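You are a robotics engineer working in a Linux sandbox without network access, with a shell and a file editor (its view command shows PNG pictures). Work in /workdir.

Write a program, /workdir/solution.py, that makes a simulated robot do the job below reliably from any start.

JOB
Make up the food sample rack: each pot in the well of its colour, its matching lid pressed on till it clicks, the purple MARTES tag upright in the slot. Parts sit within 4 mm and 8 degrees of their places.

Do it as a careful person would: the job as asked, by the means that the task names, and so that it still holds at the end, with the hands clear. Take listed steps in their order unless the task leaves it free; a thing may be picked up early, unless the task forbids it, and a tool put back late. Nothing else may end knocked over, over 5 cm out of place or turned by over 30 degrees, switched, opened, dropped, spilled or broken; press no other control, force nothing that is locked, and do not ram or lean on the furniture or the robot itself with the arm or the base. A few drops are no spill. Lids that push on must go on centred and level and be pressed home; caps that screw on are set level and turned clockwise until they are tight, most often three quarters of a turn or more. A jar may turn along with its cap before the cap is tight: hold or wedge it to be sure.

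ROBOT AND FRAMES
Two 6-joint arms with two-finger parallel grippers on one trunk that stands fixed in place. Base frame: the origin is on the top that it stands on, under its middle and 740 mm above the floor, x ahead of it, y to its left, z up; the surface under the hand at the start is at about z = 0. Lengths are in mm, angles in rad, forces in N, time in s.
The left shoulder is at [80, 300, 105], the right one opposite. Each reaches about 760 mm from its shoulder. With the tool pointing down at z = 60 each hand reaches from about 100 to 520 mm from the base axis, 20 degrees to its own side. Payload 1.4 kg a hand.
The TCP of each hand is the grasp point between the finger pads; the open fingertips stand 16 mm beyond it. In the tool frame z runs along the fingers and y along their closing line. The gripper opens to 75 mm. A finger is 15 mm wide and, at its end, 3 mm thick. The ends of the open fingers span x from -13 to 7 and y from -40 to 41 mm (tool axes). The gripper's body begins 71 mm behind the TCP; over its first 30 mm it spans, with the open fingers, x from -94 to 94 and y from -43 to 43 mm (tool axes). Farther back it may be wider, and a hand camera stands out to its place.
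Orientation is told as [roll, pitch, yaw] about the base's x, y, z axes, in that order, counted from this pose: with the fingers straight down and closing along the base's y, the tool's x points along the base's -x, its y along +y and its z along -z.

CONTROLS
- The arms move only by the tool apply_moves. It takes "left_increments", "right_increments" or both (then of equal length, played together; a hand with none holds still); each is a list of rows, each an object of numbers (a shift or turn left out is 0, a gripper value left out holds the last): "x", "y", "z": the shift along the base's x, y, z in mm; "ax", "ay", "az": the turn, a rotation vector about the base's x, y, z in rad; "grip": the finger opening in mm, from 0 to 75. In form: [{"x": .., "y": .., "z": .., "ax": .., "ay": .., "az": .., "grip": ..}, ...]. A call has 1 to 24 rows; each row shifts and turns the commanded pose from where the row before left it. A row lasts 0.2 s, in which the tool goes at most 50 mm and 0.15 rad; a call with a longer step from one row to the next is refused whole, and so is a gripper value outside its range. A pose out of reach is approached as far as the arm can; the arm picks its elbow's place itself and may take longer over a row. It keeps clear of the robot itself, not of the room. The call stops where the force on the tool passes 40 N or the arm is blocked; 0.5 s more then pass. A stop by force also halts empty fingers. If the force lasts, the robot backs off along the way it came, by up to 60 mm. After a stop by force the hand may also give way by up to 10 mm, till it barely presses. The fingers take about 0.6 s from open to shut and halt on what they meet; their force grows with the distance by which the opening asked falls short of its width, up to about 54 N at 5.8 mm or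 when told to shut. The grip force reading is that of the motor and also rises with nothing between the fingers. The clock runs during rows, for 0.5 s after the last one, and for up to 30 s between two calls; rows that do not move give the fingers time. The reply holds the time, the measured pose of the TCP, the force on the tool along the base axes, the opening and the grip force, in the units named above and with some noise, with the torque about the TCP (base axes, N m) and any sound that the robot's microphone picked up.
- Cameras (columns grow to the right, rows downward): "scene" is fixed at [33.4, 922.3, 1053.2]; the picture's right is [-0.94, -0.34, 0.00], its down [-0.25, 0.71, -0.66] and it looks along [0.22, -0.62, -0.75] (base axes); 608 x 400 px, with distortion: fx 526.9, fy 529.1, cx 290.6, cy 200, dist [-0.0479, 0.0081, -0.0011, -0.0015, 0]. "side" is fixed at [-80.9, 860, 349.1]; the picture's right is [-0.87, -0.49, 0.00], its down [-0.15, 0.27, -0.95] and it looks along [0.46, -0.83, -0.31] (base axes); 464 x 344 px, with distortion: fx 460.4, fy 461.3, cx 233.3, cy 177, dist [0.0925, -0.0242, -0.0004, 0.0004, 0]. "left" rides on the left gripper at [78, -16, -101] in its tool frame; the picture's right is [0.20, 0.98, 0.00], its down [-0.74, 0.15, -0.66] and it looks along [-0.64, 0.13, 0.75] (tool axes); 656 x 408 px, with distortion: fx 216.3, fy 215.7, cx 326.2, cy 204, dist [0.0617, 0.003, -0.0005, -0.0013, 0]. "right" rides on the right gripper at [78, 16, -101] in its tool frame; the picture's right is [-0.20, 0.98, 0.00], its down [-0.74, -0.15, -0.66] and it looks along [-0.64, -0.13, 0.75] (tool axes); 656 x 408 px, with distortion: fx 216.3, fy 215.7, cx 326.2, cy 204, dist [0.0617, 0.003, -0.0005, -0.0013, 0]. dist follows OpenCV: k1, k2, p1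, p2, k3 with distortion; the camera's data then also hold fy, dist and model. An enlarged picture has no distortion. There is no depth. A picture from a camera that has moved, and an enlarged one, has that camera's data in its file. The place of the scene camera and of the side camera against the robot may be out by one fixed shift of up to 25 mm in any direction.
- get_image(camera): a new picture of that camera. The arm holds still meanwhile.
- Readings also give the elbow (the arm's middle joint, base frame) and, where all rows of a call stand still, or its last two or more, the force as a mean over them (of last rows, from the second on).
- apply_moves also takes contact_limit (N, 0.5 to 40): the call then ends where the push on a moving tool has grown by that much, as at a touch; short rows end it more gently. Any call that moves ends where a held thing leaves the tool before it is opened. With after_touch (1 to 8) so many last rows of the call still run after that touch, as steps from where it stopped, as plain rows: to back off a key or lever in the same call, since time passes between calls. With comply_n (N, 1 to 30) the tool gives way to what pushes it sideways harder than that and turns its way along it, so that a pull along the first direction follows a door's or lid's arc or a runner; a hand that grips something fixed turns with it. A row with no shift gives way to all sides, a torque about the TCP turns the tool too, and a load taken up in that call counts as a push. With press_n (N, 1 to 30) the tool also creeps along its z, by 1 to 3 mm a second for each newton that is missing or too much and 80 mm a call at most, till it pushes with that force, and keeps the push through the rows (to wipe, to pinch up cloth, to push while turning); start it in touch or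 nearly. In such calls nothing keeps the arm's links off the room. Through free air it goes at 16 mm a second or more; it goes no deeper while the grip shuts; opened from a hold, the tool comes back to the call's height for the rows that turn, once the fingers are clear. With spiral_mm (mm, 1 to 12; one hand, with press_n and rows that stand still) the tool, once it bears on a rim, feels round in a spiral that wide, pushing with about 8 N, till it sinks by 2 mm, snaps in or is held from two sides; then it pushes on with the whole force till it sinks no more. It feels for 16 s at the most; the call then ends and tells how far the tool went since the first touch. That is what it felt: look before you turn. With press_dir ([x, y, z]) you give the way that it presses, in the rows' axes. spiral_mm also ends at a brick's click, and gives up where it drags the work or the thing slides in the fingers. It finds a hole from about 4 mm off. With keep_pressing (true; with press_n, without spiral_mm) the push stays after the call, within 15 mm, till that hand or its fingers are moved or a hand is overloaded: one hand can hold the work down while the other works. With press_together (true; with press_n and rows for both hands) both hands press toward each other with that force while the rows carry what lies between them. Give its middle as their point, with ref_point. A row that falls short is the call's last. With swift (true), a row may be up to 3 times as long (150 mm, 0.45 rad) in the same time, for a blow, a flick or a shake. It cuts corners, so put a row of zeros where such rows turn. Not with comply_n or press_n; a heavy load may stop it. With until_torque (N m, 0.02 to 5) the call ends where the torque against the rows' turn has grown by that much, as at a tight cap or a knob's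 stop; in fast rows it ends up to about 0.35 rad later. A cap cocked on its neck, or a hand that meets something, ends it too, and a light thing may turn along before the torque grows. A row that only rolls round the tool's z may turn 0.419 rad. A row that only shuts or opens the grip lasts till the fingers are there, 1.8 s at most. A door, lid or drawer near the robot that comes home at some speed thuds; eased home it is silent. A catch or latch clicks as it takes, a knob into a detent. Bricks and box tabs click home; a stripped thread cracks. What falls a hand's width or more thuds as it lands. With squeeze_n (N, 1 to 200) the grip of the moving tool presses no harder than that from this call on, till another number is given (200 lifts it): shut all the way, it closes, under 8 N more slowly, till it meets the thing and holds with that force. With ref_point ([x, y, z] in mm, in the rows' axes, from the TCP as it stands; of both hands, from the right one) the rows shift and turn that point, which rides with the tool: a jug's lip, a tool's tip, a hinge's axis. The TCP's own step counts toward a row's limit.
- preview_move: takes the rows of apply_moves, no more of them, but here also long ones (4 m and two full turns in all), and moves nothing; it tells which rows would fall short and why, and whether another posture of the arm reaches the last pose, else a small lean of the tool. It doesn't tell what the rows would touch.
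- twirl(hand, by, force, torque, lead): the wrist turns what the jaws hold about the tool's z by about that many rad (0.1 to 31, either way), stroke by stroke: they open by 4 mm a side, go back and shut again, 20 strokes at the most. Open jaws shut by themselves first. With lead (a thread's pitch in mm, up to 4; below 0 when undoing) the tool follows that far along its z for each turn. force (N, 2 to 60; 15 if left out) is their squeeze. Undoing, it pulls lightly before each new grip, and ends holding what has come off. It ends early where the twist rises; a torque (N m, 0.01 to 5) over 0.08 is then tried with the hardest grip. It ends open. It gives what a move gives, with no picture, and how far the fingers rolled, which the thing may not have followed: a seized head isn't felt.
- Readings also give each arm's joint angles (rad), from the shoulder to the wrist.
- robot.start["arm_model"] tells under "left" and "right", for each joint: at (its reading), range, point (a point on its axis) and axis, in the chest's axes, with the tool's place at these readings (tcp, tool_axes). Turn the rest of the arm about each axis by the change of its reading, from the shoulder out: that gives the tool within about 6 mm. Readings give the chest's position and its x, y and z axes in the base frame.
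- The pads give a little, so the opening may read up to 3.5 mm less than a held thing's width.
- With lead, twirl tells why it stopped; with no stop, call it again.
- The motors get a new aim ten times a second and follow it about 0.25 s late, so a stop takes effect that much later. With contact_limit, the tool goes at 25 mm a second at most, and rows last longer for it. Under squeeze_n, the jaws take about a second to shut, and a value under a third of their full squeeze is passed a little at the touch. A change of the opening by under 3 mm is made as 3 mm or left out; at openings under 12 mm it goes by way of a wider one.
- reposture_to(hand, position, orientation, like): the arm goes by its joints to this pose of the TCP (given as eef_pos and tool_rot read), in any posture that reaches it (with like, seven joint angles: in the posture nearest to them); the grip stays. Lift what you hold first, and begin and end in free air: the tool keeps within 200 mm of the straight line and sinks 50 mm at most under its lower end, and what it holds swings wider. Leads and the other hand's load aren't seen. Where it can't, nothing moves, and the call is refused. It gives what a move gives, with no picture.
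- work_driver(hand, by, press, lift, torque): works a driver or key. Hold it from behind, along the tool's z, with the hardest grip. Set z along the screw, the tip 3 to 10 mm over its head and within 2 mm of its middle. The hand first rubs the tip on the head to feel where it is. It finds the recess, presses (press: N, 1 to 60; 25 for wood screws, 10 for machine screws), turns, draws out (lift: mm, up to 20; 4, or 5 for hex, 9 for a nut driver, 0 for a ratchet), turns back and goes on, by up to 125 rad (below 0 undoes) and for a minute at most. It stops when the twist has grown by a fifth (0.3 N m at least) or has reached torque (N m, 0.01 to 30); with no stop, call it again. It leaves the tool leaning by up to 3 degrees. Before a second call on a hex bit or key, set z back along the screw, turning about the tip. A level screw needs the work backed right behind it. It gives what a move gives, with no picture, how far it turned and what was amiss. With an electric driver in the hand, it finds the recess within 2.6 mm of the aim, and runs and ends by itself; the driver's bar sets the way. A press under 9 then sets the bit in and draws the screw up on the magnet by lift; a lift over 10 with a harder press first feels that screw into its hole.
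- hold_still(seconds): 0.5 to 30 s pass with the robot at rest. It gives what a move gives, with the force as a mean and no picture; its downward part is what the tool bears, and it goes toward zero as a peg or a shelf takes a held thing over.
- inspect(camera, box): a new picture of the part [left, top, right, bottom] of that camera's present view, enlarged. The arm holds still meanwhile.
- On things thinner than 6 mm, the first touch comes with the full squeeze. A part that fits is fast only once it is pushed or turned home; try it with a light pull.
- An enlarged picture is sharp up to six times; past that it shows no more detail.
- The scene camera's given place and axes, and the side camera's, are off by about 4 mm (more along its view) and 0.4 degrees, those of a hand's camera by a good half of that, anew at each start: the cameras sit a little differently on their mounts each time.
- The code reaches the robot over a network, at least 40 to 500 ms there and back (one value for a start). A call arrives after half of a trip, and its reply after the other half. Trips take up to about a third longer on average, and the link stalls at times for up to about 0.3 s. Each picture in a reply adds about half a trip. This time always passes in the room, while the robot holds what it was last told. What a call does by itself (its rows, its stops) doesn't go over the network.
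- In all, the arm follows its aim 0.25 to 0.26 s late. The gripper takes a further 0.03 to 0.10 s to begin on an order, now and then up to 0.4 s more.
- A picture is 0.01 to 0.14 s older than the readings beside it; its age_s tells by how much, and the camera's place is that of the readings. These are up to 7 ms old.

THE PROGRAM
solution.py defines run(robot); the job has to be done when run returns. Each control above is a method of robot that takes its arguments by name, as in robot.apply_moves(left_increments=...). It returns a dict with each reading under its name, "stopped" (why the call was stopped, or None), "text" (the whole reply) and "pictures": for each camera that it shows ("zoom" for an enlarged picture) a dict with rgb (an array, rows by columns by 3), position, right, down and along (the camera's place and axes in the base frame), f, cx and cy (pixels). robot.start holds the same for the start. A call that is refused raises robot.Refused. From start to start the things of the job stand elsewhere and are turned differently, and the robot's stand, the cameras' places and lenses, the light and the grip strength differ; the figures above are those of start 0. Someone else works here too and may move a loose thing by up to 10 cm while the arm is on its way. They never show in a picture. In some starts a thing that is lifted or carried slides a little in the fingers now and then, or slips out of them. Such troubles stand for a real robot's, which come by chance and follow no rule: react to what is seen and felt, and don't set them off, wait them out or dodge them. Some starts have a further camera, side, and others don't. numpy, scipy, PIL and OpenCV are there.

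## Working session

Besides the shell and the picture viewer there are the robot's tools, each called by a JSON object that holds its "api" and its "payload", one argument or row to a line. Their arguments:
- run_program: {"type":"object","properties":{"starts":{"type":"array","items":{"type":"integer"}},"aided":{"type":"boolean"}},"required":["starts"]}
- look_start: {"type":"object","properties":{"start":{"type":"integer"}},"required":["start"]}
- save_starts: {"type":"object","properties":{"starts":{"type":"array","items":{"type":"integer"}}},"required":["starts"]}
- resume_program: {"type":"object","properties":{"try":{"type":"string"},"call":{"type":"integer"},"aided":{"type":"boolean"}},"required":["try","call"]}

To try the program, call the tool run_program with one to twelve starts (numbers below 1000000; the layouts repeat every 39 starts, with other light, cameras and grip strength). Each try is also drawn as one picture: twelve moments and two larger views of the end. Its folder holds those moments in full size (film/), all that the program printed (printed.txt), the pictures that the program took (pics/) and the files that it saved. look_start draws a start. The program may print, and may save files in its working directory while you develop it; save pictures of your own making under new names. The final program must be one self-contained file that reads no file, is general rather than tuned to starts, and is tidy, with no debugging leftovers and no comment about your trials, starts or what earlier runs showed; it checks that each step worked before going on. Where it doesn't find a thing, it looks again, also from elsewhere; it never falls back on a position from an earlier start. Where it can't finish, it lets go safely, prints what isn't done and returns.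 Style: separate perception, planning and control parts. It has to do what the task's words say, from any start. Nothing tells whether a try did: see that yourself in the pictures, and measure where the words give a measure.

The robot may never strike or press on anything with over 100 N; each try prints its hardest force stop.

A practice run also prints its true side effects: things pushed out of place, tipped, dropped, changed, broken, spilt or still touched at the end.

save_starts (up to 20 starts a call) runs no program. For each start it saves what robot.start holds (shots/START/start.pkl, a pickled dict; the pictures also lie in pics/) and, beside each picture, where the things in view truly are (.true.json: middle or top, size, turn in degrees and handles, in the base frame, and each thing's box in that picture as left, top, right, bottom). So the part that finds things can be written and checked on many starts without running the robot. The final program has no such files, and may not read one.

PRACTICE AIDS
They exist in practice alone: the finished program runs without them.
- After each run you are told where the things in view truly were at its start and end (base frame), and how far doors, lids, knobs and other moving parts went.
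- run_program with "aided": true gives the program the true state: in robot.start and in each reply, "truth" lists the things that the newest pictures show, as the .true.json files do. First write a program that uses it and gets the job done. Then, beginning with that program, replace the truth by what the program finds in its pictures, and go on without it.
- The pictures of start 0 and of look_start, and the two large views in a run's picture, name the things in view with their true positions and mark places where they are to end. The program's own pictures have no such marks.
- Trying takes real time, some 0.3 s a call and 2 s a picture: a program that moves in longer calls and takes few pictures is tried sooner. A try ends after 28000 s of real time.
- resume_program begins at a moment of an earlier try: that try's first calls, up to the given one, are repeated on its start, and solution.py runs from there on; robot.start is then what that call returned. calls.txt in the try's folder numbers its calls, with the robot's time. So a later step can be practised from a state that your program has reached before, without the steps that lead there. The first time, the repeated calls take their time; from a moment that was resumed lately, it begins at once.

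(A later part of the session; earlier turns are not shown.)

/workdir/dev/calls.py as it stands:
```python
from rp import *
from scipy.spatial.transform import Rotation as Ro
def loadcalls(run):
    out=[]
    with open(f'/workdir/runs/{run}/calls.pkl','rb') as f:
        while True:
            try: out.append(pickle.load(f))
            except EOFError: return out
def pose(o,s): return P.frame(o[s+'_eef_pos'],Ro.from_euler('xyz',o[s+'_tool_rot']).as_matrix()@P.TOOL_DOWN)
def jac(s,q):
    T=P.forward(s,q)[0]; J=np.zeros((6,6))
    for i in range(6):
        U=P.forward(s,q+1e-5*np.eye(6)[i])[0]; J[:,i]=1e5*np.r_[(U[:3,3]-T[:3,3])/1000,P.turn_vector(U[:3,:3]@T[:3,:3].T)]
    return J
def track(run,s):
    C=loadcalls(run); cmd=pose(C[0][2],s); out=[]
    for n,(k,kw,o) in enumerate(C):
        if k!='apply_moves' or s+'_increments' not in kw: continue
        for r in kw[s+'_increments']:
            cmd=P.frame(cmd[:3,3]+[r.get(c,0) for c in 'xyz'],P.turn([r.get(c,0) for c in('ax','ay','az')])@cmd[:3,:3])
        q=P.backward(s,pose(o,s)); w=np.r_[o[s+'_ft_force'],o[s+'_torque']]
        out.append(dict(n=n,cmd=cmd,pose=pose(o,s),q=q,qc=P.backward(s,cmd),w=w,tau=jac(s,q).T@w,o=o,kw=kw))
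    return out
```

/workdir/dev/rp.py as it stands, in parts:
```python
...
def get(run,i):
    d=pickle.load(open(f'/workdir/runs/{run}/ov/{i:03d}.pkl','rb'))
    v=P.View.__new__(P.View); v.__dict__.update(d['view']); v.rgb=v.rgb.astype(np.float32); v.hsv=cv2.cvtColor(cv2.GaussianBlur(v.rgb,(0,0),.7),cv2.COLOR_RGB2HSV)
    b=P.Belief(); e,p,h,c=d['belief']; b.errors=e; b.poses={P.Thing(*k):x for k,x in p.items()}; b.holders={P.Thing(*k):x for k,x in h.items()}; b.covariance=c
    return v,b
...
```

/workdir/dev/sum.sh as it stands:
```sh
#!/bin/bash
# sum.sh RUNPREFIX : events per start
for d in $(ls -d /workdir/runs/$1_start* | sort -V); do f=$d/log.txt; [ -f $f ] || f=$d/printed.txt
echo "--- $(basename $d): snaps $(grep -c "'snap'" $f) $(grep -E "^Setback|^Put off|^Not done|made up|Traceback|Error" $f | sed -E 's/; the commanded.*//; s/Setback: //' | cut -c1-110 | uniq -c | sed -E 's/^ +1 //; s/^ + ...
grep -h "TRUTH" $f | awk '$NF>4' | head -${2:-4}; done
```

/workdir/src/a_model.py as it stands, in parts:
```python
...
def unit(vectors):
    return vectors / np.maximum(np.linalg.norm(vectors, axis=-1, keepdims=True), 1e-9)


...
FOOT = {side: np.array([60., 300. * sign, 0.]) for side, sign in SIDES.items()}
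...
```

{"api": "run_program", "payload": {
  "starts": [0,25,31,33,26,29,30,32,34,35,36,37],
  "aided": true
}}

```text
start 0: the program ran to its end; ended at 508 s after 357 calls; force stops 0; side effects: none; picture: runs/017_start0/film.png
truly, at the start (base frame, mm): sample rack middle [294.0, 60.0, 22.0], turned 16.0 degrees; lentil sample middle [220.0, 469.0, 29.0], turned -5.0 degrees; fish sample middle [301.0, 245.0, 29.0], turned -63.0 degrees; meat sample middle [405.0, 291.0, 29.0], turned 163.0 degrees; spinach sample middle [495.0, 335.0, 29.0], turned -18.0 degrees; custard sample middle [181.0, 258.0, 29.0], turned 94.0 degrees; tuesday tag middle [519.0, -50.0, 32.0], turned -84.0 degrees; sample lid middle [303.0, -136.0, 7.0], turned 17.0 degrees; sample lid middle [447.0, -151.0, 7.0], turned 150.0 degrees; sample lid middle [358.0, -226.0, 7.0], turned 96.0 degrees; sample lid middle [517.0, -276.0, 7.0], turned -42.0 degrees; sample lid middle [188.0, -195.0, 7.0], turned 145.0 degrees; monday tag middle [502.0, 119.0, 32.0], turned -84.0 degrees; thursday tag middle [511.0, 35.0, 32.0], turned -84.0 degrees; tag holder middle [511.0, 35.0, 12.0], turned -84.0 degrees; pot box middle [730.0, -480.0, 65.0], turned -98.0 degrees
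truly, at the end (base frame, mm): sample rack middle [294.0, 60.0, 22.0], turned 16.0 degrees; lentil sample middle [205.0, 77.0, 37.0], turned -107.0 degrees; fish sample middle [282.0, 99.0, 37.0], turned -92.0 degrees; meat sample middle [360.0, 122.0, 37.0], turned 134.0 degrees; spinach sample middle [228.0, 1.0, 37.0], turned -82.0 degrees; custard sample middle [305.0, 22.0, 37.0], turned 50.0 degrees; tuesday tag middle [382.0, 45.0, 52.0], turned 16.0 degrees; sample lid middle [205.0, 77.0, 63.0], turned 52.0 degrees; sample lid middle [282.0, 99.0, 62.0], turned -171.0 degrees; sample lid middle [360.0, 122.0, 62.0], turned 135.0 degrees; sample lid middle [228.0, 1.0, 63.0], turned 14.0 degrees; sample lid middle [305.0, 22.0, 62.0], turned -171.0 degrees

start 25: the program ran to its end; ended at 642 s after 411 calls; force stops 0; side effects: none; picture: runs/017_start25/film.png
truly, at the start (base frame, mm): sample rack middle [320.0, 48.0, 22.0], turned -167.0 degrees; lentil sample middle [578.0, 367.0, 29.0], turned -74.0 degrees; fish sample middle [198.0, 267.0, 29.0], turned 101.0 degrees; meat sample middle [450.0, 208.0, 29.0], turned 92.0 degrees; spinach sample middle [361.0, 240.0, 29.0], turned 72.0 degrees; custard sample middle [550.0, 275.0, 29.0], turned -164.0 degrees; tuesday tag middle [534.0, -35.0, 32.0], turned -86.0 degrees; sample lid middle [121.0, -70.0, 7.0], turned -132.0 degrees; sample lid middle [347.0, -201.0, 7.0], turned 38.0 degrees; sample lid middle [194.0, -220.0, 7.0], turned 37.0 degrees; sample lid middle [504.0, -257.0, 7.0], turned 20.0 degrees; sample lid middle [525.0, -136.0, 7.0], turned 37.0 degrees; monday tag middle [523.0, 134.0, 32.0], turned -86.0 degrees; thursday tag middle [528.0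, 49.0, 32.0], turned -86.0 degrees; tag holder middle [528.0, 49.0, 12.0], turned -86.0 degrees; leaflet middle [700.0, -58.0, 133.0], turned -95.0 degrees
truly, at the end (base frame, mm): sample rack middle [320.0, 48.0, 22.0], turned -167.0 degrees; lentil sample middle [406.0, 27.0, 37.0], turned -120.0 degrees; fish sample middle [328.0, 8.0, 37.0], turned 23.0 degrees; meat sample middle [250.0, -8.0, 37.0], turned 33.0 degrees; spinach sample middle [388.0, 105.0, 37.0], turned 52.0 degrees; custard sample middle [311.0, 87.0, 37.0], turned 159.0 degrees; tuesday tag middle [233.0, 69.0, 52.0], turned 13.0 degrees; sample lid middle [406.0, 27.0, 62.0], turned -75.0 degrees; sample lid middle [328.0, 8.0, 62.0], turned 69.0 degrees; sample lid middle [250.0, -8.0, 62.0], turned 94.0 degrees; sample lid middle [388.0, 105.0, 62.0], turned 65.0 degrees; sample lid middle [311.0, 87.0, 62.0], turned 90.0 degrees

start 31: the program ran to its end; ended at 569 s after 363 calls; force stops 0; side effects: none; picture: runs/017_start31/film.png
truly, at the start (base frame, mm): sample rack middle [301.0, -172.0, 22.0], turned 42.0 degrees; lentil sample middle [80.0, 95.0, 29.0], turned 39.0 degrees; fish sample middle [264.0, 71.0, 29.0], turned 174.0 degrees; meat sample middle [453.0, 125.0, 29.0], turned 166.0 degrees; spinach sample middle [365.0, 152.0, 29.0], turned -66.0 degrees; custard sample middle [546.0, 148.0, 29.0], turned 146.0 degrees; tuesday tag middle [501.0, -214.0, 32.0], turned -106.0 degrees; sample lid middle [100.0, -446.0, 7.0], turned -4.0 degrees; sample lid middle [499.0, -561.0, 7.0], turned -7.0 degrees; sample lid middle [534.0, -326.0, 7.0], turned -42.0 degrees; sample lid middle [618.0, -454.0, 7.0], turned -124.0 degrees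; sample lid middle [386.0, -386.0, 7.0], turned 8.0 degrees; thursday tag middle [525.0, -133.0, 32.0], turned -106.0 degrees; tag holder middle [525.0, -133.0, 12.0], turned -106.0 degrees; monday tag middle [549.0, -51.0, 32.0], turned -106.0 degrees; steel pan middle [730.0, 380.0, 33.0], turned -87.0 degrees
truly, at the end (base frame, mm): sample rack middle [301.0, -172.0, 22.0], turned 42.0 degrees; lentil sample middle [215.0, -196.0, 37.0], turned -26.0 degrees; fish sample middle [276.0, -142.0, 37.0], turned 150.0 degrees; meat sample middle [334.0, -88.0, 37.0], turned 136.0 degrees; spinach sample middle [269.0, -254.0, 37.0], turned -127.0 degrees; custard sample middle [328.0, -200.0, 37.0], turned 90.0 degrees; tuesday tag middle [387.0, -148.0, 52.0], turned -138.0 degrees; sample lid middle [215.0, -196.0, 62.0], turned 122.0 degrees; sample lid middle [276.0, -142.0, 62.0], turned 68.0 degrees; sample lid middle [334.0, -88.0, 63.0], turned 12.0 degrees; sample lid middle [269.0, -254.0, 62.0], turned -112.0 degrees; sample lid middle [328.0, -200.0, 62.0], turned 27.0 degrees

start 33: the program ran to its end; ended at 581 s after 362 calls; force stops 0; side effects: none; picture: runs/017_start33/film.png
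truly, at the start (base frame, mm): sample rack middle [224.0, -93.0, 22.0], turned 173.0 degrees; lentil sample middle [296.0, 247.0, 29.0], turned 138.0 degrees; fish sample middle [572.0, 50.0, 29.0], turned -130.0 degrees; meat sample middle [405.0, -121.0, 29.0], turned 10.0 degrees; spinach sample middle [347.0, 127.0, 29.0], turned 81.0 degrees; custard sample middle [392.0, 49.0, 29.0], turned -176.0 degrees; tuesday tag middle [540.0, -241.0, 32.0], turned -93.0 degrees; sample lid middle [342.0, -257.0, 7.0], turned -4.0 degrees; sample lid middle [147.0, -380.0, 7.0], turned -147.0 degrees; sample lid middle [477.0, -339.0, 7.0], turned -54.0 degrees; sample lid middle [449.0, -460.0, 7.0], turned 46.0 degrees; sample lid middle [239.0, -383.0, 7.0], turned -116.0 degrees; thursday tag middle [544.0, -156.0, 32.0], turned -93.0 degrees; tag holder middle [544.0, -156.0, 12.0], turned -93.0 degrees; monday tag middle [549.0, -71.0, 32.0], turned -93.0 degrees; leaflet middle [700.0, -270.0, 133.0], turned -93.0 degrees
truly, at the end (base frame, mm): sample rack middle [224.0, -93.0, 22.0], turned 173.0 degrees; lentil sample middle [298.0, -142.0, 37.0], turned 88.0 degrees; fish sample middle [218.0, -133.0, 37.0], turned -174.0 degrees; meat sample middle [140.0, -125.0, 37.0], turned 52.0 degrees; spinach sample middle [307.0, -63.0, 37.0], turned 56.0 degrees; custard sample middle [228.0, -54.0, 37.0], turned 171.0 degrees; tuesday tag middle [149.0, -45.0, 52.0], turned -7.0 degrees; sample lid middle [298.0, -142.0, 63.0], turned 22.0 degrees; sample lid middle [218.0, -133.0, 62.0], turned -81.0 degrees; sample lid middle [140.0, -125.0, 63.0], turned 36.0 degrees; sample lid middle [307.0, -63.0, 63.0], turned 130.0 degrees; sample lid middle [228.0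, -54.0, 62.0], turned -46.0 degrees

start 26: the program ran to its end; ended at 647 s after 399 calls; force stops 0; side effects: none; picture: runs/017_start26/film.png
truly, at the start (base frame, mm): sample rack middle [256.0, 29.0, 22.0], turned 90.0 degrees; lentil sample middle [412.0, 96.0, 29.0], turned -149.0 degrees; fish sample middle [258.0, 267.0, 29.0], turned 82.0 degrees; meat sample middle [398.0, 248.0, 29.0], turned 105.0 degrees; spinach sample middle [386.0, 359.0, 29.0], turned 66.0 degrees; custard sample middle [495.0, 220.0, 29.0], turned 162.0 degrees; tuesday tag middle [522.0, -42.0, 32.0], turned -93.0 degrees; sample lid middle [288.0, -212.0, 7.0], turned 24.0 degrees; sample lid middle [415.0, -194.0, 7.0], turned 100.0 degrees; sample lid middle [396.0, -354.0, 7.0], turned -149.0 degrees; sample lid middle [505.0, -157.0, 7.0], turned 36.0 degrees; sample lid middle [416.0, 3.0, 7.0], turned 8.0 degrees; monday tag middle [530.0, 128.0, 32.0], turned -93.0 degrees; thursday tag middle [526.0, 43.0, 32.0], turned -93.0 degrees; tag holder middle [526.0, 43.0, 12.0], turned -93.0 degrees; leaflet middle [699.0, 124.0, 133.0], turned -97.0 degrees
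truly, at the end (base frame, mm): sample rack middle [256.0, 29.0, 22.0], turned 90.0 degrees; lentil sample middle [215.0, -50.0, 37.0], turned 176.0 degrees; fish sample middle [216.0, 29.0, 37.0], turned 68.0 degrees; meat sample middle [216.0, 109.0, 37.0], turned 63.0 degrees; spinach sample middle [295.0, -50.0, 37.0], turned 0.0 degrees; custard sample middle [296.0, 28.0, 37.0], turned 123.0 degrees; tuesday tag middle [296.0, 109.0, 52.0], turned -90.0 degrees; sample lid middle [215.0, -50.0, 62.0], turned 46.0 degrees; sample lid middle [216.0, 29.0, 62.0], turned 147.0 degrees; sample lid middle [216.0, 109.0, 62.0], turned -72.0 degrees; sample lid middle [295.0, -50.0, 62.0], turned 65.0 degrees; sample lid middle [296.0, 28.0, 62.0], turned -1.0 degrees

start 29: the program ran to its end; ended at 601 s after 397 calls; force stops 0; side effects: none; picture: runs/017_start29/film.png
truly, at the start (base frame, mm): sample rack middle [308.0, -34.0, 22.0], turned -4.0 degrees; lentil sample middle [260.0, 119.0, 29.0], turned -60.0 degrees; fish sample middle [298.0, 331.0, 29.0], turned 102.0 degrees; meat sample middle [361.0, 108.0, 29.0], turned 45.0 degrees; spinach sample middle [172.0, 175.0, 29.0], turned -136.0 degrees; custard sample middle [451.0, 153.0, 29.0], turned 64.0 degrees; tuesday tag middle [505.0, -134.0, 32.0], turned -85.0 degrees; sample lid middle [332.0, -359.0, 7.0], turned -109.0 degrees; sample lid middle [468.0, -258.0, 7.0], turned 33.0 degrees; sample lid middle [363.0, -205.0, 7.0], turned -76.0 degrees; sample lid middle [233.0, -477.0, 7.0], turned 113.0 degrees; sample lid middle [250.0, -225.0, 7.0], turned -26.0 degrees; thursday tag middle [497.0, -50.0, 32.0], turned -85.0 degrees; monday tag middle [489.0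, 35.0, 32.0], turned -85.0 degrees; tag holder middle [497.0, -50.0, 12.0], turned -85.0 degrees; leaflet middle [655.0, -39.0, 133.0], turned -94.0 degrees
truly, at the end (base frame, mm): sample rack middle [308.0, -34.0, 22.0], turned -4.0 degrees; lentil sample middle [232.0, 11.0, 37.0], turned -77.0 degrees; fish sample middle [311.0, 5.0, 37.0], turned 43.0 degrees; meat sample middle [391.0, 0.0, 37.0], turned 35.0 degrees; spinach sample middle [226.0, -68.0, 37.0], turned -168.0 degrees; custard sample middle [305.0, -74.0, 37.0], turned 20.0 degrees; tuesday tag middle [385.0, -80.0, 52.0], turned -4.0 degrees; sample lid middle [232.0, 11.0, 62.0], turned -35.0 degrees; sample lid middle [312.0, 5.0, 63.0], turned 93.0 degrees; sample lid middle [391.0, 0.0, 63.0], turned -50.0 degrees; sample lid middle [226.0, -68.0, 62.0], turned -144.0 degrees; sample lid middle [305.0, -74.0, 63.0], turned -5.0 degrees

start 30: the program ran to its end; ended at 641 s after 420 calls; force stops 0; side effects: none; picture: runs/017_start30/film.png
truly, at the start (base frame, mm): sample rack middle [357.0, -94.0, 22.0], turned 81.0 degrees; lentil sample middle [181.0, 117.0, 29.0], turned 10.0 degrees; fish sample middle [270.0, 162.0, 29.0], turned 91.0 degrees; meat sample middle [194.0, 232.0, 29.0], turned 19.0 degrees; spinach sample middle [460.0, 171.0, 29.0], turned 30.0 degrees; custard sample middle [427.0, 300.0, 29.0], turned 140.0 degrees; tuesday tag middle [505.0, -113.0, 32.0], turned -91.0 degrees; sample lid middle [212.0, -297.0, 7.0], turned -96.0 degrees; sample lid middle [328.0, -329.0, 7.0], turned -142.0 degrees; sample lid middle [448.0, -357.0, 7.0], turned 83.0 degrees; sample lid middle [589.0, -302.0, 7.0], turned 105.0 degrees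; sample lid middle [129.0, -104.0, 7.0], turned 4.0 degrees; monday tag middle [509.0, 57.0, 32.0], turned -91.0 degrees; thursday tag middle [507.0, -28.0, 32.0], turned -91.0 degrees; tag holder middle [507.0, -28.0, 12.0], turned -91.0 degrees; steel pan middle [730.0, 480.0, 33.0], turned -87.0 degrees
truly, at the end (base frame, mm): sample rack middle [357.0, -94.0, 22.0], turned 81.0 degrees; lentil sample middle [305.0, -167.0, 37.0], turned -34.0 degrees; fish sample middle [317.0, -87.0, 37.0], turned 67.0 degrees; meat sample middle [331.0, -8.0, 37.0], turned -49.0 degrees; spinach sample middle [384.0, -179.0, 37.0], turned -10.0 degrees; custard sample middle [397.0, -100.0, 37.0], turned 90.0 degrees; tuesday tag middle [409.0, -21.0, 52.0], turned -100.0 degrees; sample lid middle [305.0, -167.0, 62.0], turned -39.0 degrees; sample lid middle [317.0, -87.0, 62.0], turned -96.0 degrees; sample lid middle [331.0, -8.0, 62.0], turned 153.0 degrees; sample lid middle [384.0, -179.0, 62.0], turned 111.0 degrees; sample lid middle [397.0, -100.0, 62.0], turned -51.0 degrees

start 32: the program ran to its end; ended at 559 s after 353 calls; force stops 0; side effects: none; picture: runs/017_start32/film.png
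truly, at the start (base frame, mm): sample rack middle [338.0, 43.0, 22.0], turned -88.0 degrees; lentil sample middle [498.0, 314.0, 29.0], turned -100.0 degrees; fish sample middle [157.0, 108.0, 29.0], turned -119.0 degrees; meat sample middle [337.0, 226.0, 29.0], turned 106.0 degrees; spinach sample middle [311.0, 474.0, 29.0], turned 88.0 degrees; custard sample middle [416.0, 293.0, 29.0], turned 92.0 degrees; tuesday tag middle [522.0, 11.0, 32.0], turned -95.0 degrees; sample lid middle [308.0, -195.0, 7.0], turned -144.0 degrees; sample lid middle [219.0, -285.0, 7.0], turned -13.0 degrees; sample lid middle [433.0, -271.0, 7.0], turned -179.0 degrees; sample lid middle [531.0, -112.0, 7.0], turned 78.0 degrees; sample lid middle [451.0, -133.0, 7.0], turned 88.0 degrees; monday tag middle [535.0, 180.0, 32.0], turned -95.0 degrees; thursday tag middle [528.0, 96.0, 32.0], turned -95.0 degrees; tag holder middle [528.0, 96.0, 12.0], turned -95.0 degrees; leaflet middle [703.0, 69.0, 133.0], turned -91.0 degrees
truly, at the end (base frame, mm): sample rack middle [338.0, 43.0, 22.0], turned -88.0 degrees; lentil sample middle [376.0, 124.0, 37.0], turned -130.0 degrees; fish sample middle [378.0, 45.0, 37.0], turned -95.0 degrees; meat sample middle [380.0, -35.0, 37.0], turned 75.0 degrees; spinach sample middle [295.0, 121.0, 37.0], turned 17.0 degrees; custard sample middle [297.0, 41.0, 37.0], turned 49.0 degrees; tuesday tag middle [301.0, -38.0, 52.0], turned -88.0 degrees; sample lid middle [376.0, 124.0, 63.0], turned -110.0 degrees; sample lid middle [378.0, 45.0, 63.0], turned 74.0 degrees; sample lid middle [380.0, -35.0, 62.0], turned -129.0 degrees; sample lid middle [295.0, 121.0, 62.0], turned 116.0 degrees; sample lid middle [297.0, 41.0, 62.0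], turned 121.0 degrees

start 34: the program ran to its end; ended at 532 s after 358 calls; force stops 0; side effects: none; picture: runs/017_start34/film.png
truly, at the start (base frame, mm): sample rack middle [303.0, 104.0, 22.0], turned -88.0 degrees; lentil sample middle [254.0, 351.0, 29.0], turned -95.0 degrees; fish sample middle [287.0, 433.0, 29.0], turned 102.0 degrees; meat sample middle [144.0, 488.0, 29.0], turned 167.0 degrees; spinach sample middle [399.0, 378.0, 29.0], turned 80.0 degrees; custard sample middle [358.0, 292.0, 29.0], turned 160.0 degrees; tuesday tag middle [434.0, -15.0, 32.0], turned -90.0 degrees; sample lid middle [112.0, 138.0, 7.0], turned 24.0 degrees; sample lid middle [248.0, -127.0, 7.0], turned -141.0 degrees; sample lid middle [340.0, -263.0, 7.0], turned 94.0 degrees; sample lid middle [506.0, -275.0, 7.0], turned -169.0 degrees; sample lid middle [339.0, -137.0, 7.0], turned -21.0 degrees; monday tag middle [433.0, 155.0, 32.0], turned -90.0 degrees; thursday tag middle [434.0, 70.0, 32.0], turned -90.0 degrees; tag holder middle [434.0, 70.0, 12.0], turned -90.0 degrees; leaflet middle [610.0, 108.0, 133.0], turned -94.0 degrees
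truly, at the end (base frame, mm): sample rack middle [303.0, 104.0, 22.0], turned -88.0 degrees; lentil sample middle [340.0, 184.0, 37.0], turned -134.0 degrees; fish sample middle [343.0, 105.0, 37.0], turned 34.0 degrees; meat sample middle [344.0, 25.0, 37.0], turned 52.0 degrees; spinach sample middle [260.0, 182.0, 37.0], turned 34.0 degrees; custard sample middle [262.0, 103.0, 37.0], turned 116.0 degrees; tuesday tag middle [265.0, 22.0, 52.0], turned -89.0 degrees; sample lid middle [341.0, 184.0, 63.0], turned 63.0 degrees; sample lid middle [343.0, 105.0, 62.0], turned -109.0 degrees; sample lid middle [344.0, 25.0, 62.0], turned 136.0 degrees; sample lid middle [260.0, 182.0, 62.0], turned -103.0 degrees; sample lid middle [262.0, 103.0, 62.0], turned -3.0 degrees

start 35: the program ran to its end; ended at 529 s after 344 calls; force stops 0; side effects: none; picture: runs/017_start35/film.png
truly, at the start (base frame, mm): sample rack middle [242.0, 0.0, 22.0], turned 89.0 degrees; lentil sample middle [425.0, 296.0, 29.0], turned 11.0 degrees; fish sample middle [331.0, 201.0, 29.0], turned -90.0 degrees; meat sample middle [408.0, 176.0, 29.0], turned 90.0 degrees; spinach sample middle [221.0, 290.0, 29.0], turned 162.0 degrees; custard sample middle [514.0, 182.0, 29.0], turned -168.0 degrees; tuesday tag middle [491.0, -178.0, 32.0], turned -104.0 degrees; sample lid middle [205.0, -208.0, 7.0], turned -85.0 degrees; sample lid middle [381.0, -7.0, 7.0], turned 86.0 degrees; sample lid middle [306.0, -283.0, 7.0], turned 148.0 degrees; sample lid middle [481.0, -385.0, 7.0], turned 8.0 degrees; sample lid middle [405.0, -130.0, 7.0], turned 173.0 degrees; thursday tag middle [512.0, -95.0, 32.0], turned -104.0 degrees; tag holder middle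 [512.0, -95.0, 12.0], turned -104.0 degrees; monday tag middle [533.0, -13.0, 32.0], turned -104.0 degrees; steel pan middle [730.0, 480.0, 33.0], turned -87.0 degrees
truly, at the end (base frame, mm): sample rack middle [242.0, 0.0, 22.0], turned 89.0 degrees; lentil sample middle [201.0, -79.0, 37.0], turned -59.0 degrees; fish sample middle [201.0, 1.0, 37.0], turned -135.0 degrees; meat sample middle [202.0, 80.0, 37.0], turned 51.0 degrees; spinach sample middle [280.0, -80.0, 37.0], turned 73.0 degrees; custard sample middle [281.0, -1.0, 37.0], turned 152.0 degrees; tuesday tag middle [283.0, 79.0, 52.0], turned -91.0 degrees; sample lid middle [201.0, -79.0, 63.0], turned -31.0 degrees; sample lid middle [201.0, 1.0, 62.0], turned 60.0 degrees; sample lid middle [202.0, 80.0, 62.0], turned -161.0 degrees; sample lid middle [280.0, -80.0, 62.0], turned 66.0 degrees; sample lid middle [281.0, -1.0, 62.0], turned -175.0 degrees

start 36: the program ran to its end; ended at 598 s after 392 calls; force stops 0; side effects: none; picture: runs/017_start36/film.png
truly, at the start (base frame, mm): sample rack middle [269.0, 2.0, 22.0], turned -12.0 degrees; lentil sample middle [532.0, 384.0, 29.0], turned -34.0 degrees; fish sample middle [270.0, 188.0, 29.0], turned 87.0 degrees; meat sample middle [370.0, 240.0, 29.0], turned -108.0 degrees; spinach sample middle [222.0, 295.0, 29.0], turned 22.0 degrees; custard sample middle [376.0, 371.0, 29.0], turned -137.0 degrees; tuesday tag middle [483.0, -22.0, 32.0], turned -102.0 degrees; sample lid middle [250.0, -162.0, 7.0], turned -129.0 degrees; sample lid middle [445.0, -210.0, 7.0], turned 107.0 degrees; sample lid middle [284.0, -330.0, 7.0], turned -42.0 degrees; sample lid middle [556.0, -166.0, 7.0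], turned 168.0 degrees; sample lid middle [433.0, -301.0, 7.0], turned 70.0 degrees; monday tag middle [517.0, 144.0, 32.0], turned -102.0 degrees; thursday tag middle [500.0, 61.0, 32.0], turned -102.0 degrees; tag holder middle [500.0, 61.0, 12.0], turned -102.0 degrees; leaflet middle [717.0, 74.0, 133.0], turned -91.0 degrees
truly, at the end (base frame, mm): sample rack middle [269.0, 2.0, 22.0], turned -12.0 degrees; lentil sample middle [199.0, 58.0, 37.0], turned -106.0 degrees; fish sample middle [277.0, 40.0, 37.0], turned 65.0 degrees; meat sample middle [355.0, 25.0, 37.0], turned -140.0 degrees; spinach sample middle [182.0, -21.0, 37.0], turned -60.0 degrees; custard sample middle [260.0, -38.0, 37.0], turned 150.0 degrees; tuesday tag middle [339.0, -55.0, 52.0], turned -12.0 degrees; sample lid middle [199.0, 58.0, 63.0], turned -95.0 degrees; sample lid middle [277.0, 40.0, 62.0], turned 140.0 degrees; sample lid middle [355.0, 25.0, 63.0], turned -2.0 degrees; sample lid middle [182.0, -21.0, 62.0], turned -142.0 degrees; sample lid middle [260.0, -37.0, 63.0], turned 148.0 degrees

start 37: the program ran to its end; ended at 697 s after 409 calls; force stops 0; side effects: none; picture: runs/017_start37/film.png
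truly, at the start (base frame, mm): sample rack middle [307.0, -34.0, 22.0], turned -169.0 degrees; lentil sample middle [85.0, 111.0, 29.0], turned -129.0 degrees; fish sample middle [210.0, 132.0, 29.0], turned -103.0 degrees; meat sample middle [442.0, 232.0, 29.0], turned -172.0 degrees; spinach sample middle [231.0, 301.0, 29.0], turned 75.0 degrees; custard sample middle [439.0, 324.0, 29.0], turned 14.0 degrees; tuesday tag middle [484.0, -97.0, 32.0], turned -94.0 degrees; sample lid middle [250.0, -213.0, 7.0], turned -20.0 degrees; sample lid middle [184.0, -386.0, 7.0], turned -75.0 degrees; sample lid middle [310.0, -417.0, 7.0], turned 71.0 degrees; sample lid middle [575.0, -402.0, 7.0], turned 145.0 degrees; sample lid middle [399.0, -304.0, 7.0], turned -151.0 degrees; monday tag middle [495.0, 73.0, 32.0], turned -94.0 degrees; thursday tag middle [489.0, -12.0, 32.0], turned -94.0 degrees; tag holder middle [489.0, -12.0, 12.0], turned -94.0 degrees; leaflet middle [653.0, -70.0, 133.0], turned -92.0 degrees
truly, at the end (base frame, mm): sample rack middle [307.0, -34.0, 22.0], turned -169.0 degrees; lentil sample middle [393.0, -57.0, 37.0], turned 166.0 degrees; fish sample middle [314.0, -74.0, 37.0], turned -163.0 degrees; meat sample middle [236.0, -88.0, 37.0], turned 134.0 degrees; spinach sample middle [378.0, 21.0, 37.0], turned 19.0 degrees; custard sample middle [299.0, 5.0, 37.0], turned -24.0 degrees; tuesday tag middle [222.0, -10.0, 52.0], turned 11.0 degrees; sample lid middle [393.0, -57.0, 62.0], turned -9.0 degrees; sample lid middle [314.0, -74.0, 63.0], turned 46.0 degrees; sample lid middle [236.0, -88.0, 62.0], turned 147.0 degrees; sample lid middle [378.0, 21.0, 62.0], turned -144.0 degrees; sample lid middle [299.0, 5.0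, 62.0], turned -98.0 degrees
```

```bash
cd /workdir && dev/sum.sh 017 4
```

```text
--- 017_start0: snaps 5 The rack is made up.|
--- 017_start25: snaps 5 The rack is made up.|
--- 017_start26: snaps 5 the blue pot has been moved.|The rack is made up.|
--- 017_start29: snaps 5 stopped in row 5 (left hand): the held thing left the tool|The rack is made up.|
--- 017_start30: snaps 5 The rack is made up.|
    TRUTH sample lid [388.0, -178.0, 66.0] yaw 124.0 tilt 7
    TRUTH spinach sample [387.0, -179.0, 39.0] yaw -9.0 tilt 6
    TRUTH sample lid [390.0, -178.0, 65.0] yaw 124.0 tilt 7
--- 017_start31: snaps 5 The rack is made up.|
--- 017_start32: snaps 5 The rack is made up.|
--- 017_start33: snaps 5 The rack is made up.|
--- 017_start34: snaps 5 The rack is made up.|
--- 017_start35: snaps 5 The rack is made up.|
--- 017_start36: snaps 5 the green pot has slipped.|The rack is made up.|
--- 017_start37: snaps 5 The rack is made up.|
```

```bash
cd /workdir && awk '/===== the green lid/{c++} c==1' runs/017_start30/log.txt | cut -c1-180 | sed -n '10,60p'; echo ------; awk '/===== the green pot/{c++} c==1' runs/017_start36/log.txt | cut -c1-200 | head -40
```

```text
  #291 t454 r n6 d[-1.6  1.6  0.9]   -> [ 584.5 -300.2   17.8] F[ 1.1  0.  -0.3] w75.0 g0.1  
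  #292 t456 r n6 d[ 0.9 -1.3  1.7]   -> [ 586.1 -301.1   21.5] F[ 0.4 -0.3  1.1] w75.0 g0.0  
  #293 t458 r n6 d[-0.7 -0.4 -2. ]   -> [ 584.1 -301.2   17.3] F[ 0.4 -0.2  0.7] w75.0 g0.1  
  #294 t459 r n6 d[ 1.3 -0.3  2.2]   -> [ 586.  -300.9   21.2] F[-6.3 -0.2 -0.2] w75.0 g0.1  
  #295 t461 r n6 d[-0.6 -0.6 -1.7]   -> [ 584.9 -302.    20.6] F[0.  0.1 0.5] w75.0 g0.2  
 v78 r lgr:96  play [-1  6  1 -4 -1  1]
  #297 t464 r n2 d[0 0 0] [0.0] {'squeeze_n': 35} -> [ 584.8 -301.9   19. ] F[-1.1  0.3 -0.2] w54.6 g33.9  
  #298 preview []
    TRUTH sample lid [385.0, -183.0, 91.0] yaw 125.0 tilt 0
  #299 t467 r n14 d[-205.1  119.1   83.2]   -> [ 381.2 -185.2  100. ] F[ 1.4  0.7 -0.4] w54.6 g33.8  
 v79 r rwh:93 pgr:74 pye:87 lor:96 lbl:91 lre:93 lgr:91 tpi:93 tte:93  HELD [ 3.6 -0.2 19.3] [-0.2  0.1] play [-14  -1   0   3  -1   1]
    TRUTH sample lid [382.0, -177.0, 80.0] yaw 125.0 tilt 0
  #301 t470 r n6 d[ -1.3   3.7 -13.1]   -> [ 378.3 -179.9   89.3] F[-0.5 -0.2 -0.1] w54.6 g33.5  
    TRUTH sample lid [384.0, -177.0, 79.0] yaw 126.0 tilt 0
  #302 t471 r n6 d[ 1.6 -1.6 -2.4]   -> [ 380.2 -180.3   88.1] F[-1.  -0.1  0.1] w54.6 g34.0  
    TRUTH sample lid [383.0, -178.0, 77.0] yaw 126.0 tilt 0
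  #303 t473 r n6 d[-0.3 -1.2 -1.2]   -> [ 379.7 -181.5   85.7] F[-1.2 -0.5  1. ] w54.6 g34.1  
 v80 r rwh:86 pgr:75 pye:86 lor:90 lbl:92 lre:87 lgr:88 tpu:100 tpi:100 tte:93  HELD [ 3.7 -0.2 18.9] [-0.  -0.1] play [10 -1  2 -1 -2 -1]
    TRUTH sample lid [385.0, -179.0, 79.0] yaw 125.0 tilt 0
  #305 t476 r n6 d[ 0.9 -1.3  1. ]   -> [ 381.1 -182.9   88.2] F[-0.9  0.5  1. ] w54.6 g34.5  
 v81 r rwh:88 pgr:73 pye:91 lor:96 lbl:91 lre:87 lgr:74 tpi:100 tte:93  HELD [ 3.8 -0.2 18.9] [ 0.2 -0.3] play [12 -2  3 -2 -5  0]
    TRUTH spinach sample [386.0, -179.0, 38.0] yaw -9.0 tilt 3
    TRUTH sample lid [388.0, -178.0, 66.0] yaw 124.0 tilt 7
  #307 t478 r n7 d[  0.    0.  -19.4]   -> [ 384.2 -181.2   74.4] F[-1.1 -0.1  3.6] w54.6 g33.5  
    TRUTH spinach sample [387.0, -179.0, 39.0] yaw -9.0 tilt 6
    TRUTH sample lid [390.0, -178.0, 65.0] yaw 124.0 tilt 7
  #308 t479 r n3 d[ 0.  0. -4.]   -> [ 385.6 -180.8   73.9] F[-0.1 -0.3  4.7] w54.6 g33.5  
  #309 t481 r n3 d[ 0.  0. -4.]   -> [ 386.1 -181.1   73.5] F[-0.3 -1.2  9.4] w54.6 g33.4  
    TRUTH sample lid [384.0, -179.0, 63.0] yaw 126.0 tilt 0
  #310 t482 r n2 d[0 0 0] [67.6]  -> [ 381.6 -182.7   60. ] F[ 1.2 -0.7  0.6] w67.6 g0.1  
  #311 t483 r n3 d[ 0.3  0.1 35.9]   -> [ 381.6 -183.2   92.1] F[-0.3  0.3 -1. ] w67.6 g0.1  
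  #312 t484 r n2 d[0 0 0] [75.0]  -> [ 381.7 -183.6   92.2] F[-0.8 -0.2 -0.1] w74.4 g0.1  
 v82 r rwh:89 pgr:62 pye:92 lor:96 lbl:91 lre:93 lgr:76 tpu:84 tte:93  play [ 3  3 -1  0 -1  0]
rel goal [ 0.8  3.5 -0. ] 0.4
------
===== the green pot
  #106 preview []
  #107 t162 l n11 d[-129.5  278.4   19.1]   -> [224.9 294.7 120.4] F[ 0.3 -0.3  0.8] w75.1 g0.1  
 v37 l rwh:97 pgr:81 pye:88 tpi:100 tte:80  play [-2 -6 -1  9 -2 -5]
  #109 t164 l n8 d[ -4.2   1.4 -40.2]   -> [218.5 297.5  80.2] F[-0.9 -0.5  1.8] w75.1 g0.0  
  #110 t166 l n6 d[ 2.2 -1.4  0. ]   -> [220.  297.1  80.3] F[ 0.1 -0.7  1.3] w75.1 g0.1  
 v38 l pgr:83 pye:91 tpi:100  play [-7 -1  0  7 -1  0]
  #112 t168 l n7 d[  0.4  -1.2 -28. ]   -> [220.3 296.   51.5] F[1.1 0.3 1.3] w75.1 g0.1  
 v39 l pgr:84 pye:100 tpi:100  play [-14   1   5   4  -9   2]
  #114 t171 l n2 d[0 0 0] [0.0] {'squeeze_n': 30} -> [221.2 296.4  51.4] F[-0.3  0.2  1.5] w47.7 g29.6  
  #115 preview []
    TRUTH spinach sample [180.0, -22.0, 109.0] yaw -61.0 tilt 1
  #116 t176 l n20 d[ -46.9 -326.4   84.9]   -> [171.9 -30.8 133.9] F[-0.9  1.6 -1.6] w47.7 g29.0  
 v40 l rwh:97 por:80 pbl:73 pre:78 pgr:53! lre:100 lgr:100 tpu:79 tpi:91  HELD [ 4.9  0.1 49.3] [0.3 0.2] play [-4 -1  1 -3 -8 -7]
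Setback: the green pot has slipped.
  #118 preview []
    TRUTH spinach sample [223.0, 294.0, 113.0] yaw 21.0 tilt 0
  #119 t181 l n19 d[ 49.6 327.2  -0.7]   -> [222.8 295.8 135.3] F[ 0.5 -0.3 -0.7] w47.7 g30.0  
 v41 l rwh:85 pre:87 pgr:78 pye:96 tpu:100 tpi:91 tte:98  HELD [ 4.7  0.1 49.5] [-0.  -0.1] play [ 9 -4 -3 10  1 -3]
    TRUTH spinach sample [221.0, 296.0, 36.0] yaw 22.0 tilt 0
  #121 t184 l n10 d[ -1.7   0.3 -76.2]   -> [220.5 297.1  58.5] F[-0.5  0.2  0.1] w47.7 g29.5  
  #122 t186 l n6 d[ 0.6 -1.   0.6]   -> [221.  296.3  59.8] F[ 0.3  0.  -0.9] w47.7 g29.9  
 v42 l pgr:85 pye:100 tpi:100  HELD [ 4.7  0.2 49.6] [-0.2  0. ] play [-8  1  2  1 -5  5]
  #124 t188 l n4 d[  0.    0.  -10.3]   -> [220.3 296.   51.7] F[-0.5 -0.2  2.3] w47.7 g29.2  
  #125 t189 l n2 d[0 0 0] [60.7]  -> [220.7 295.7  50.3] F[-0.3 -0.2  0.1] w60.7 g0.0  
  #126 t190 l n3 d[ 0.3  0.1 36. ]   -> [221.  295.9  83.9] F[-0.1  0.1 -0.8] w60.7 g0.0  
  #127 t192 l n2 d[0 0 0] [75.0]  -> [220.9 295.8  84.7] F[ 0.7 -0.4  0. ] w74.7 g0.1  
  #128 t193 l n2 d[0 0 0] [75.0]  -> [220.9 295.8  84.7] F[ 0.7  0.8 -0.2] w74.7 g0.1  
  #129 t194 l n3 d[ 0.3  0.1 36. ]   -> [221.1 296.4 117.2] F[ 0.   0.8 -1. ] w74.7 g0.0  
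  #130 t195 l n2 d[0 0 0] [75.0]  -> [221.1 296.4 117.2] F[-0.5 -0.6 -1.1] w74.7 g0.0  
 v43 l rwh:89 pgr:83 pye:91 tpi:98 tte:77  play [-3 -3  0  6  2 -2]
```

```bash
cd /workdir/dev && cat > t10.py <<'E'
from calls import *
np.set_printoptions(precision=1)
import sys
for run in sorted(glob.glob('/workdir/runs/%s_start*'%sys.argv[1])):
    run=os.path.basename(run)
    for s in P.SIDES:
        D=track(run,s); seq=[]
        for d in D:
            if d['o'][s+'_grip_width']<2: seq.append(d)
            elif seq:
                k=int(np.argmax([x['w'][2] for x in seq])); top=seq[k]
                i0=next(i for i,x in enumerate(seq) if any(abs(r.get('ay',0))+abs(r.get('ax',0))>0 for r in x['kw'][s+'_increments']) and i>2 and len(x['kw'][s+'_increments'])<=6)
                t=seq[i0-1]; rad=P.unit((t['pose'][:3,3]-P.FOOT[s])*[1,1,0]); R=np.array([rad,np.cross(P.Z,rad),P.Z])
                snap=[(i-i0+1)*4 for i,x in enumerate(seq) if 'snap' in str(x['o'].get('heard'))]
                print(run[4:],s[0],'r%3.0f tilt%3.0f'%(np.linalg.norm(t['pose'][:2,3]-P.FOOT[s][:2]),np.degrees(np.arccos(-t['pose'][2,2]))),'F0',R@t['w'][:3],'cmd',(k-i0+1)*4,'F',R@top['w'][:3],'move',R@(top['pose'][:3,3]-t['pose'][:3,3]),'snap',snap)
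                seq=[]
E
python3 t10.py 017 | sort -k4 | awk 'NR%2==0'
```

```text
start25 r r352 tilt  9 F0 [ 2.7 -1.3  6. ] cmd 20 F [-1.6  0.5 19.5] move [-0.2 -1.  -3.4] snap [20]
start0 l r352 tilt  9 F0 [3.1 0.1 5.7] cmd 20 F [-2.   0.1 19.1] move [-0.4  0.9 -3.3] snap [20]
start26 r r304 tilt 10 F0 [ 0.9 -0.3  4.7] cmd 20 F [-0.5 -0.3 18.9] move [-0.7  0.8 -2.7] snap [20]
start26 l r364 tilt 10 F0 [ 3.2 -0.9  6. ] cmd 20 F [ 0.3  0.2 18.4] move [-0.7 -0.3 -3.4] snap [20]
start0 r r450 tilt 13 F0 [ 2.4 -0.4  3. ] cmd 20 F [ 1.   0.6 19.5] move [-1.  -0.6 -3.6] snap [20]
start0 r r397 tilt 13 F0 [3.  0.1 3.5] cmd 20 F [-1.7 -0.7 18.6] move [-0.7 -0.9 -2.2] snap []
start25 r r463 tilt 17 F0 [ 2.9 -0.1  5.2] cmd 24 F [-0.5  0.8 21.6] move [-2.5  0.4 -5.8] snap [20]Traceback (most recent call last):
  File "/workdir/dev/t10.py", line 12, in <module>
    i0=next(i for i,x in enumerate(seq) if any(abs(r.get('ay',0))+abs(r.get('ax',0))>0 for r in x['kw'][s+'_increments']) and i>2 and len(x['kw'][s+'_increments'])<=6)
StopIteration
```

```bash
cd /workdir/dev && cat > t11.py <<'E'
from calls import *
import sys
rows=[]
for run in sorted(glob.glob('/workdir/runs/%s_start*'%sys.argv[1])):
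    run=os.path.basename(run)
    for s in P.SIDES:
        D=track(run,s)
        for p,d in zip(D,D[1:]):
            R_=d['kw'][s+'_increments']; w=d['o'][s+'_grip_width']
            if 45<w<57 and all(abs(r.get('x',0))+abs(r.get('y',0))==0 and r.get('z',0)<=0 for r in R_) and sum(r.get('z',0) for r in R_)<-12:
                rad=P.unit((d['pose'][:3,3]-P.FOOT[s])*[1,1,0]); R=np.array([rad,np.cross(P.Z,rad),P.Z])
                T=p['o']['truth']; tc=p['pose'][:3,3]
                near=lambda f:min([t for t in T if f(t)],key=lambda t:np.linalg.norm(np.array(t['centre'][:2])-tc[:2]),default=None)
                kind='pot' if w<51 else 'lid' if near(lambda t:t['centre'][2]>65)['name']=='sample lid' and tc[2]>80 else 'tag'
                e=np.zeros(3)
                if kind=='lid':
                    a=near(lambda t:t['name']=='sample lid' and t['centre'][2]>68); b=near(lambda t:t['name'].endswith(' sample'))
                    if a and b: e=R@(np.array(a['centre'])-b['centre'])
                mv=R@(d['pose'][:3,3]-p['pose'][:3,3]); cz=sum(r.get('z',0) for r in R_)
                rows.append((kind,run[9:],s[0],np.linalg.norm(tc[:2]-P.FOOT[s][:2]),np.degrees(np.arccos(-d['pose'][2,2])),*e,*mv[:2],mv[2]-cz,d['w'][2]))
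for k in('pot','tag','lid'):
    A=np.array([r[3:] for r in rows if r[0]==k]); print(k,len(A),'mean',A.mean(0),'sd',A.std(0))
for r in sorted([r for r in rows if r[0]=='lid'],key=lambda r:r[4]): print(r[1],r[2],'r%3.0f t%2.0f err %4.1f %4.1f %4.1f drift %4.1f %4.1f short %4.1f F %.1f'%r[3:])
E
python3 t11.py 017
```

```text
pot 60 mean [369.4  14.2   0.    0.    0.    0.3   0.    1.9   0.8] sd [81.8  7.4  0.   0.   0.   0.4  0.4  0.4  1.1]
tag 12 mean [397.2  22.    0.    0.    0.    0.5  -0.    1.5   1.6] sd [55.3  6.   0.   0.   0.   0.4  0.6  0.6  1.1]
lid 61 mean [365.1  13.8  -0.   -0.1  41.5   0.4   0.1   3.3   2.9] sd [74.2  6.3  0.5  0.6  1.1  0.7  0.4  1.3  1. ]
31 r r283 t 3 err -0.9  0.3 40.0 drift  0.6  0.1 short  3.1 F 2.7
33 r r240 t 4 err  0.0  0.0 44.0 drift -0.4 -0.0 short  2.1 F 2.6
31 r r183 t 4 err  0.5  0.8 41.0 drift -0.6 -0.6 short  3.3 F 4.8
0 r r399 t 6 err  0.6 -0.8 42.0 drift -0.1 -0.1 short  2.6 F 1.2
36 r r379 t 6 err -0.9 -0.4 40.0 drift  0.6  0.9 short  2.6 F 2.4
30 r r396 t 6 err -0.7 -0.7 41.0 drift  0.6  0.1 short  3.5 F 2.1
30 r r388 t 7 err -0.5 -0.9 40.0 drift  0.5  0.2 short  3.4 F 3.0
36 r r328 t 7 err  0.0  0.0 40.0 drift -0.2  0.2 short  3.4 F 2.1
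30 r r329 t 8 err -0.8  0.6 41.0 drift  0.6  0.1 short  3.1 F 1.1
30 r r276 t 8 err -0.9  0.5 41.0 drift -0.5 -0.2 short  3.3 F 2.7
26 r r370 t 9 err  0.0  0.0 41.0 drift  0.2  0.2 short  2.5 F 3.3
25 r r348 t 9 err -0.3 -1.4 40.0 drift -0.9  0.5 short  2.6 F 0.8
35 l r331 t 9 err  0.9 -0.4 43.0 drift  0.0  0.5 short  2.9 F 2.1
26 r r300 t 9 err  0.9  0.5 42.0 drift  0.5  0.5 short  2.9 F 2.6
25 r r407 t 9 err  0.0  0.0 44.0 drift -0.7  0.7 short  3.0 F 2.7
35 r r384 t 9 err  1.4 -0.2 40.0 drift -0.6  0.2 short  3.4 F 4.2
37 r r280 t10 err  0.0  0.0 41.0 drift  0.7 -0.4 short  2.6 F 2.1
37 r r343 t10 err  0.0  0.0 41.0 drift -0.7  1.0 short  2.7 F 2.8
37 r r416 t10 err  0.0  0.0 42.0 drift -0.3 -0.1 short  2.9 F 4.0
37 r r393 t11 err  0.0  0.0 40.0 drift  0.3 -0.0 short  3.0 F 1.6
34 r r422 t11 err -0.7  0.7 40.0 drift  1.0 -0.3 short  3.2 F 1.6
34 r r439 t11 err  0.0  0.0 41.0 drift  0.5  0.5 short  3.4 F 4.1
0 r r336 t12 err  0.0  0.0 42.0 drift  0.3 -0.4 short  3.4 F 4.4
35 r r422 t12 err  0.0  0.0 42.0 drift  0.3  0.6 short  3.0 F 3.0
31 r r342 t12 err  0.0  0.0 42.0 drift  0.1  0.0 short  3.1 F 2.6
0 r r447 t12 err -0.5  0.9 41.0 drift  1.0 -0.1 short  2.5 F 2.3
33 r r349 t13 err  0.0  0.0 42.0 drift  0.8 -0.0 short  2.3 F 2.6
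33 r r309 t13 err  0.0  0.0 42.0 drift -0.4  0.0 short  2.8 F 2.5
35 r r276 t13 err  0.9  0.5 43.0 drift -0.0  0.4 short  2.8 F 5.3
0 r r395 t13 err  0.0  0.0 43.0 drift -0.4 -0.2 short  3.2 F 4.1
36 r r433 t13 err  0.0  0.0 40.0 drift  0.9 -0.4 short  3.4 F 2.9
33 r r289 t13 err  0.0  0.0 41.0 drift  0.3 -0.5 short  2.4 F 4.2
33 r r206 t13 err -0.3  0.9 42.0 drift  0.3 -0.1 short  3.0 F 2.9
29 r r408 t13 err -0.8 -0.6 41.0 drift  0.2  0.6 short  2.2 F 2.8
36 r r398 t13 err -1.1  1.7 42.0 drift  0.7 -1.0 short  2.3 F 1.2
29 r r343 t14 err -0.7 -0.7 41.0 drift  0.1 -0.1 short  2.7 F 4.1
30 r r343 t14 err -0.3 -0.9 41.0 drift  0.4 -0.3 short  3.5 F 3.2
29 r r300 t14 err  0.8  0.5 40.0 drift -0.1  0.5 short  3.1 F 2.8
34 l r302 t15 err  0.0  0.0 43.0 drift  0.7 -0.5 short  3.3 F 4.0
29 r r370 t15 err  0.0  0.0 43.0 drift  0.2  0.1 short  3.2 F 2.7
32 r r409 t15 err  0.8  0.6 42.0 drift -0.7 -0.4 short  3.4 F 2.6
26 r r346 t15 err -0.1 -1.4 42.0 drift  1.0  0.4 short  3.4 F 3.4
26 r r441 t16 err  0.4 -0.9 42.0 drift  1.0 -0.1 short  3.5 F 3.3
32 r r410 t16 err  0.0  0.0 43.0 drift  0.3 -0.6 short  3.1 F 2.5
25 l r436 t16 err  0.0  0.0 42.0 drift  0.2 -0.5 short  4.0 F 2.1
32 r r463 t16 err  0.0  0.0 41.0 drift  0.2 -0.4 short  9.4 F 3.1
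25 r r460 t16 err  0.0  0.0 43.0 drift  0.3 -0.5 short  3.3 F 2.0
34 l r346 t16 err -0.2 -1.4 43.0 drift  0.2  0.1 short  3.4 F 1.9
26 l r358 t17 err  0.8 -0.6 42.0 drift  1.2  0.8 short  4.1 F 3.6
31 r r262 t19 err  0.6  0.8 40.0 drift  0.1  0.2 short  3.6 F 4.7
35 r r321 t19 err  0.0  0.0 43.0 drift  0.4  0.3 short  3.2 F 3.5
36 r r297 t20 err -0.4  0.9 42.0 drift  1.2  0.2 short  2.9 F 4.3
29 r r454 t21 err  0.7  0.7 42.0 drift  0.4 -0.2 short  3.2 F 2.5
32 r r474 t23 err  0.0  0.0 42.0 drift  0.4 -0.1 short  2.8 F 1.8
25 r r517 t23 err -0.1 -1.4 42.0 drift  0.2 -0.1 short  9.6 F 2.7
37 r r453 t24 err  0.0  0.0 41.0 drift  0.8  0.6 short  3.6 F 3.9
34 r r507 t26 err -0.9 -0.4 40.0 drift  1.4  0.2 short  2.9 F 1.9
0 r r509 t27 err  0.6 -0.8 41.0 drift  1.1  0.5 short  4.5 F 1.7
32 l r356 t28 err  0.0  0.0 41.0 drift  1.6  0.3 short  2.8 F 2.1
30 r r342 t30 err  0.9 -0.3 42.0 drift  3.5  0.5 short  5.6 F 3.6
31 r r209 t31 err -0.2 -1.0 41.0 drift  1.3  0.2 short  3.3 F 3.0
```

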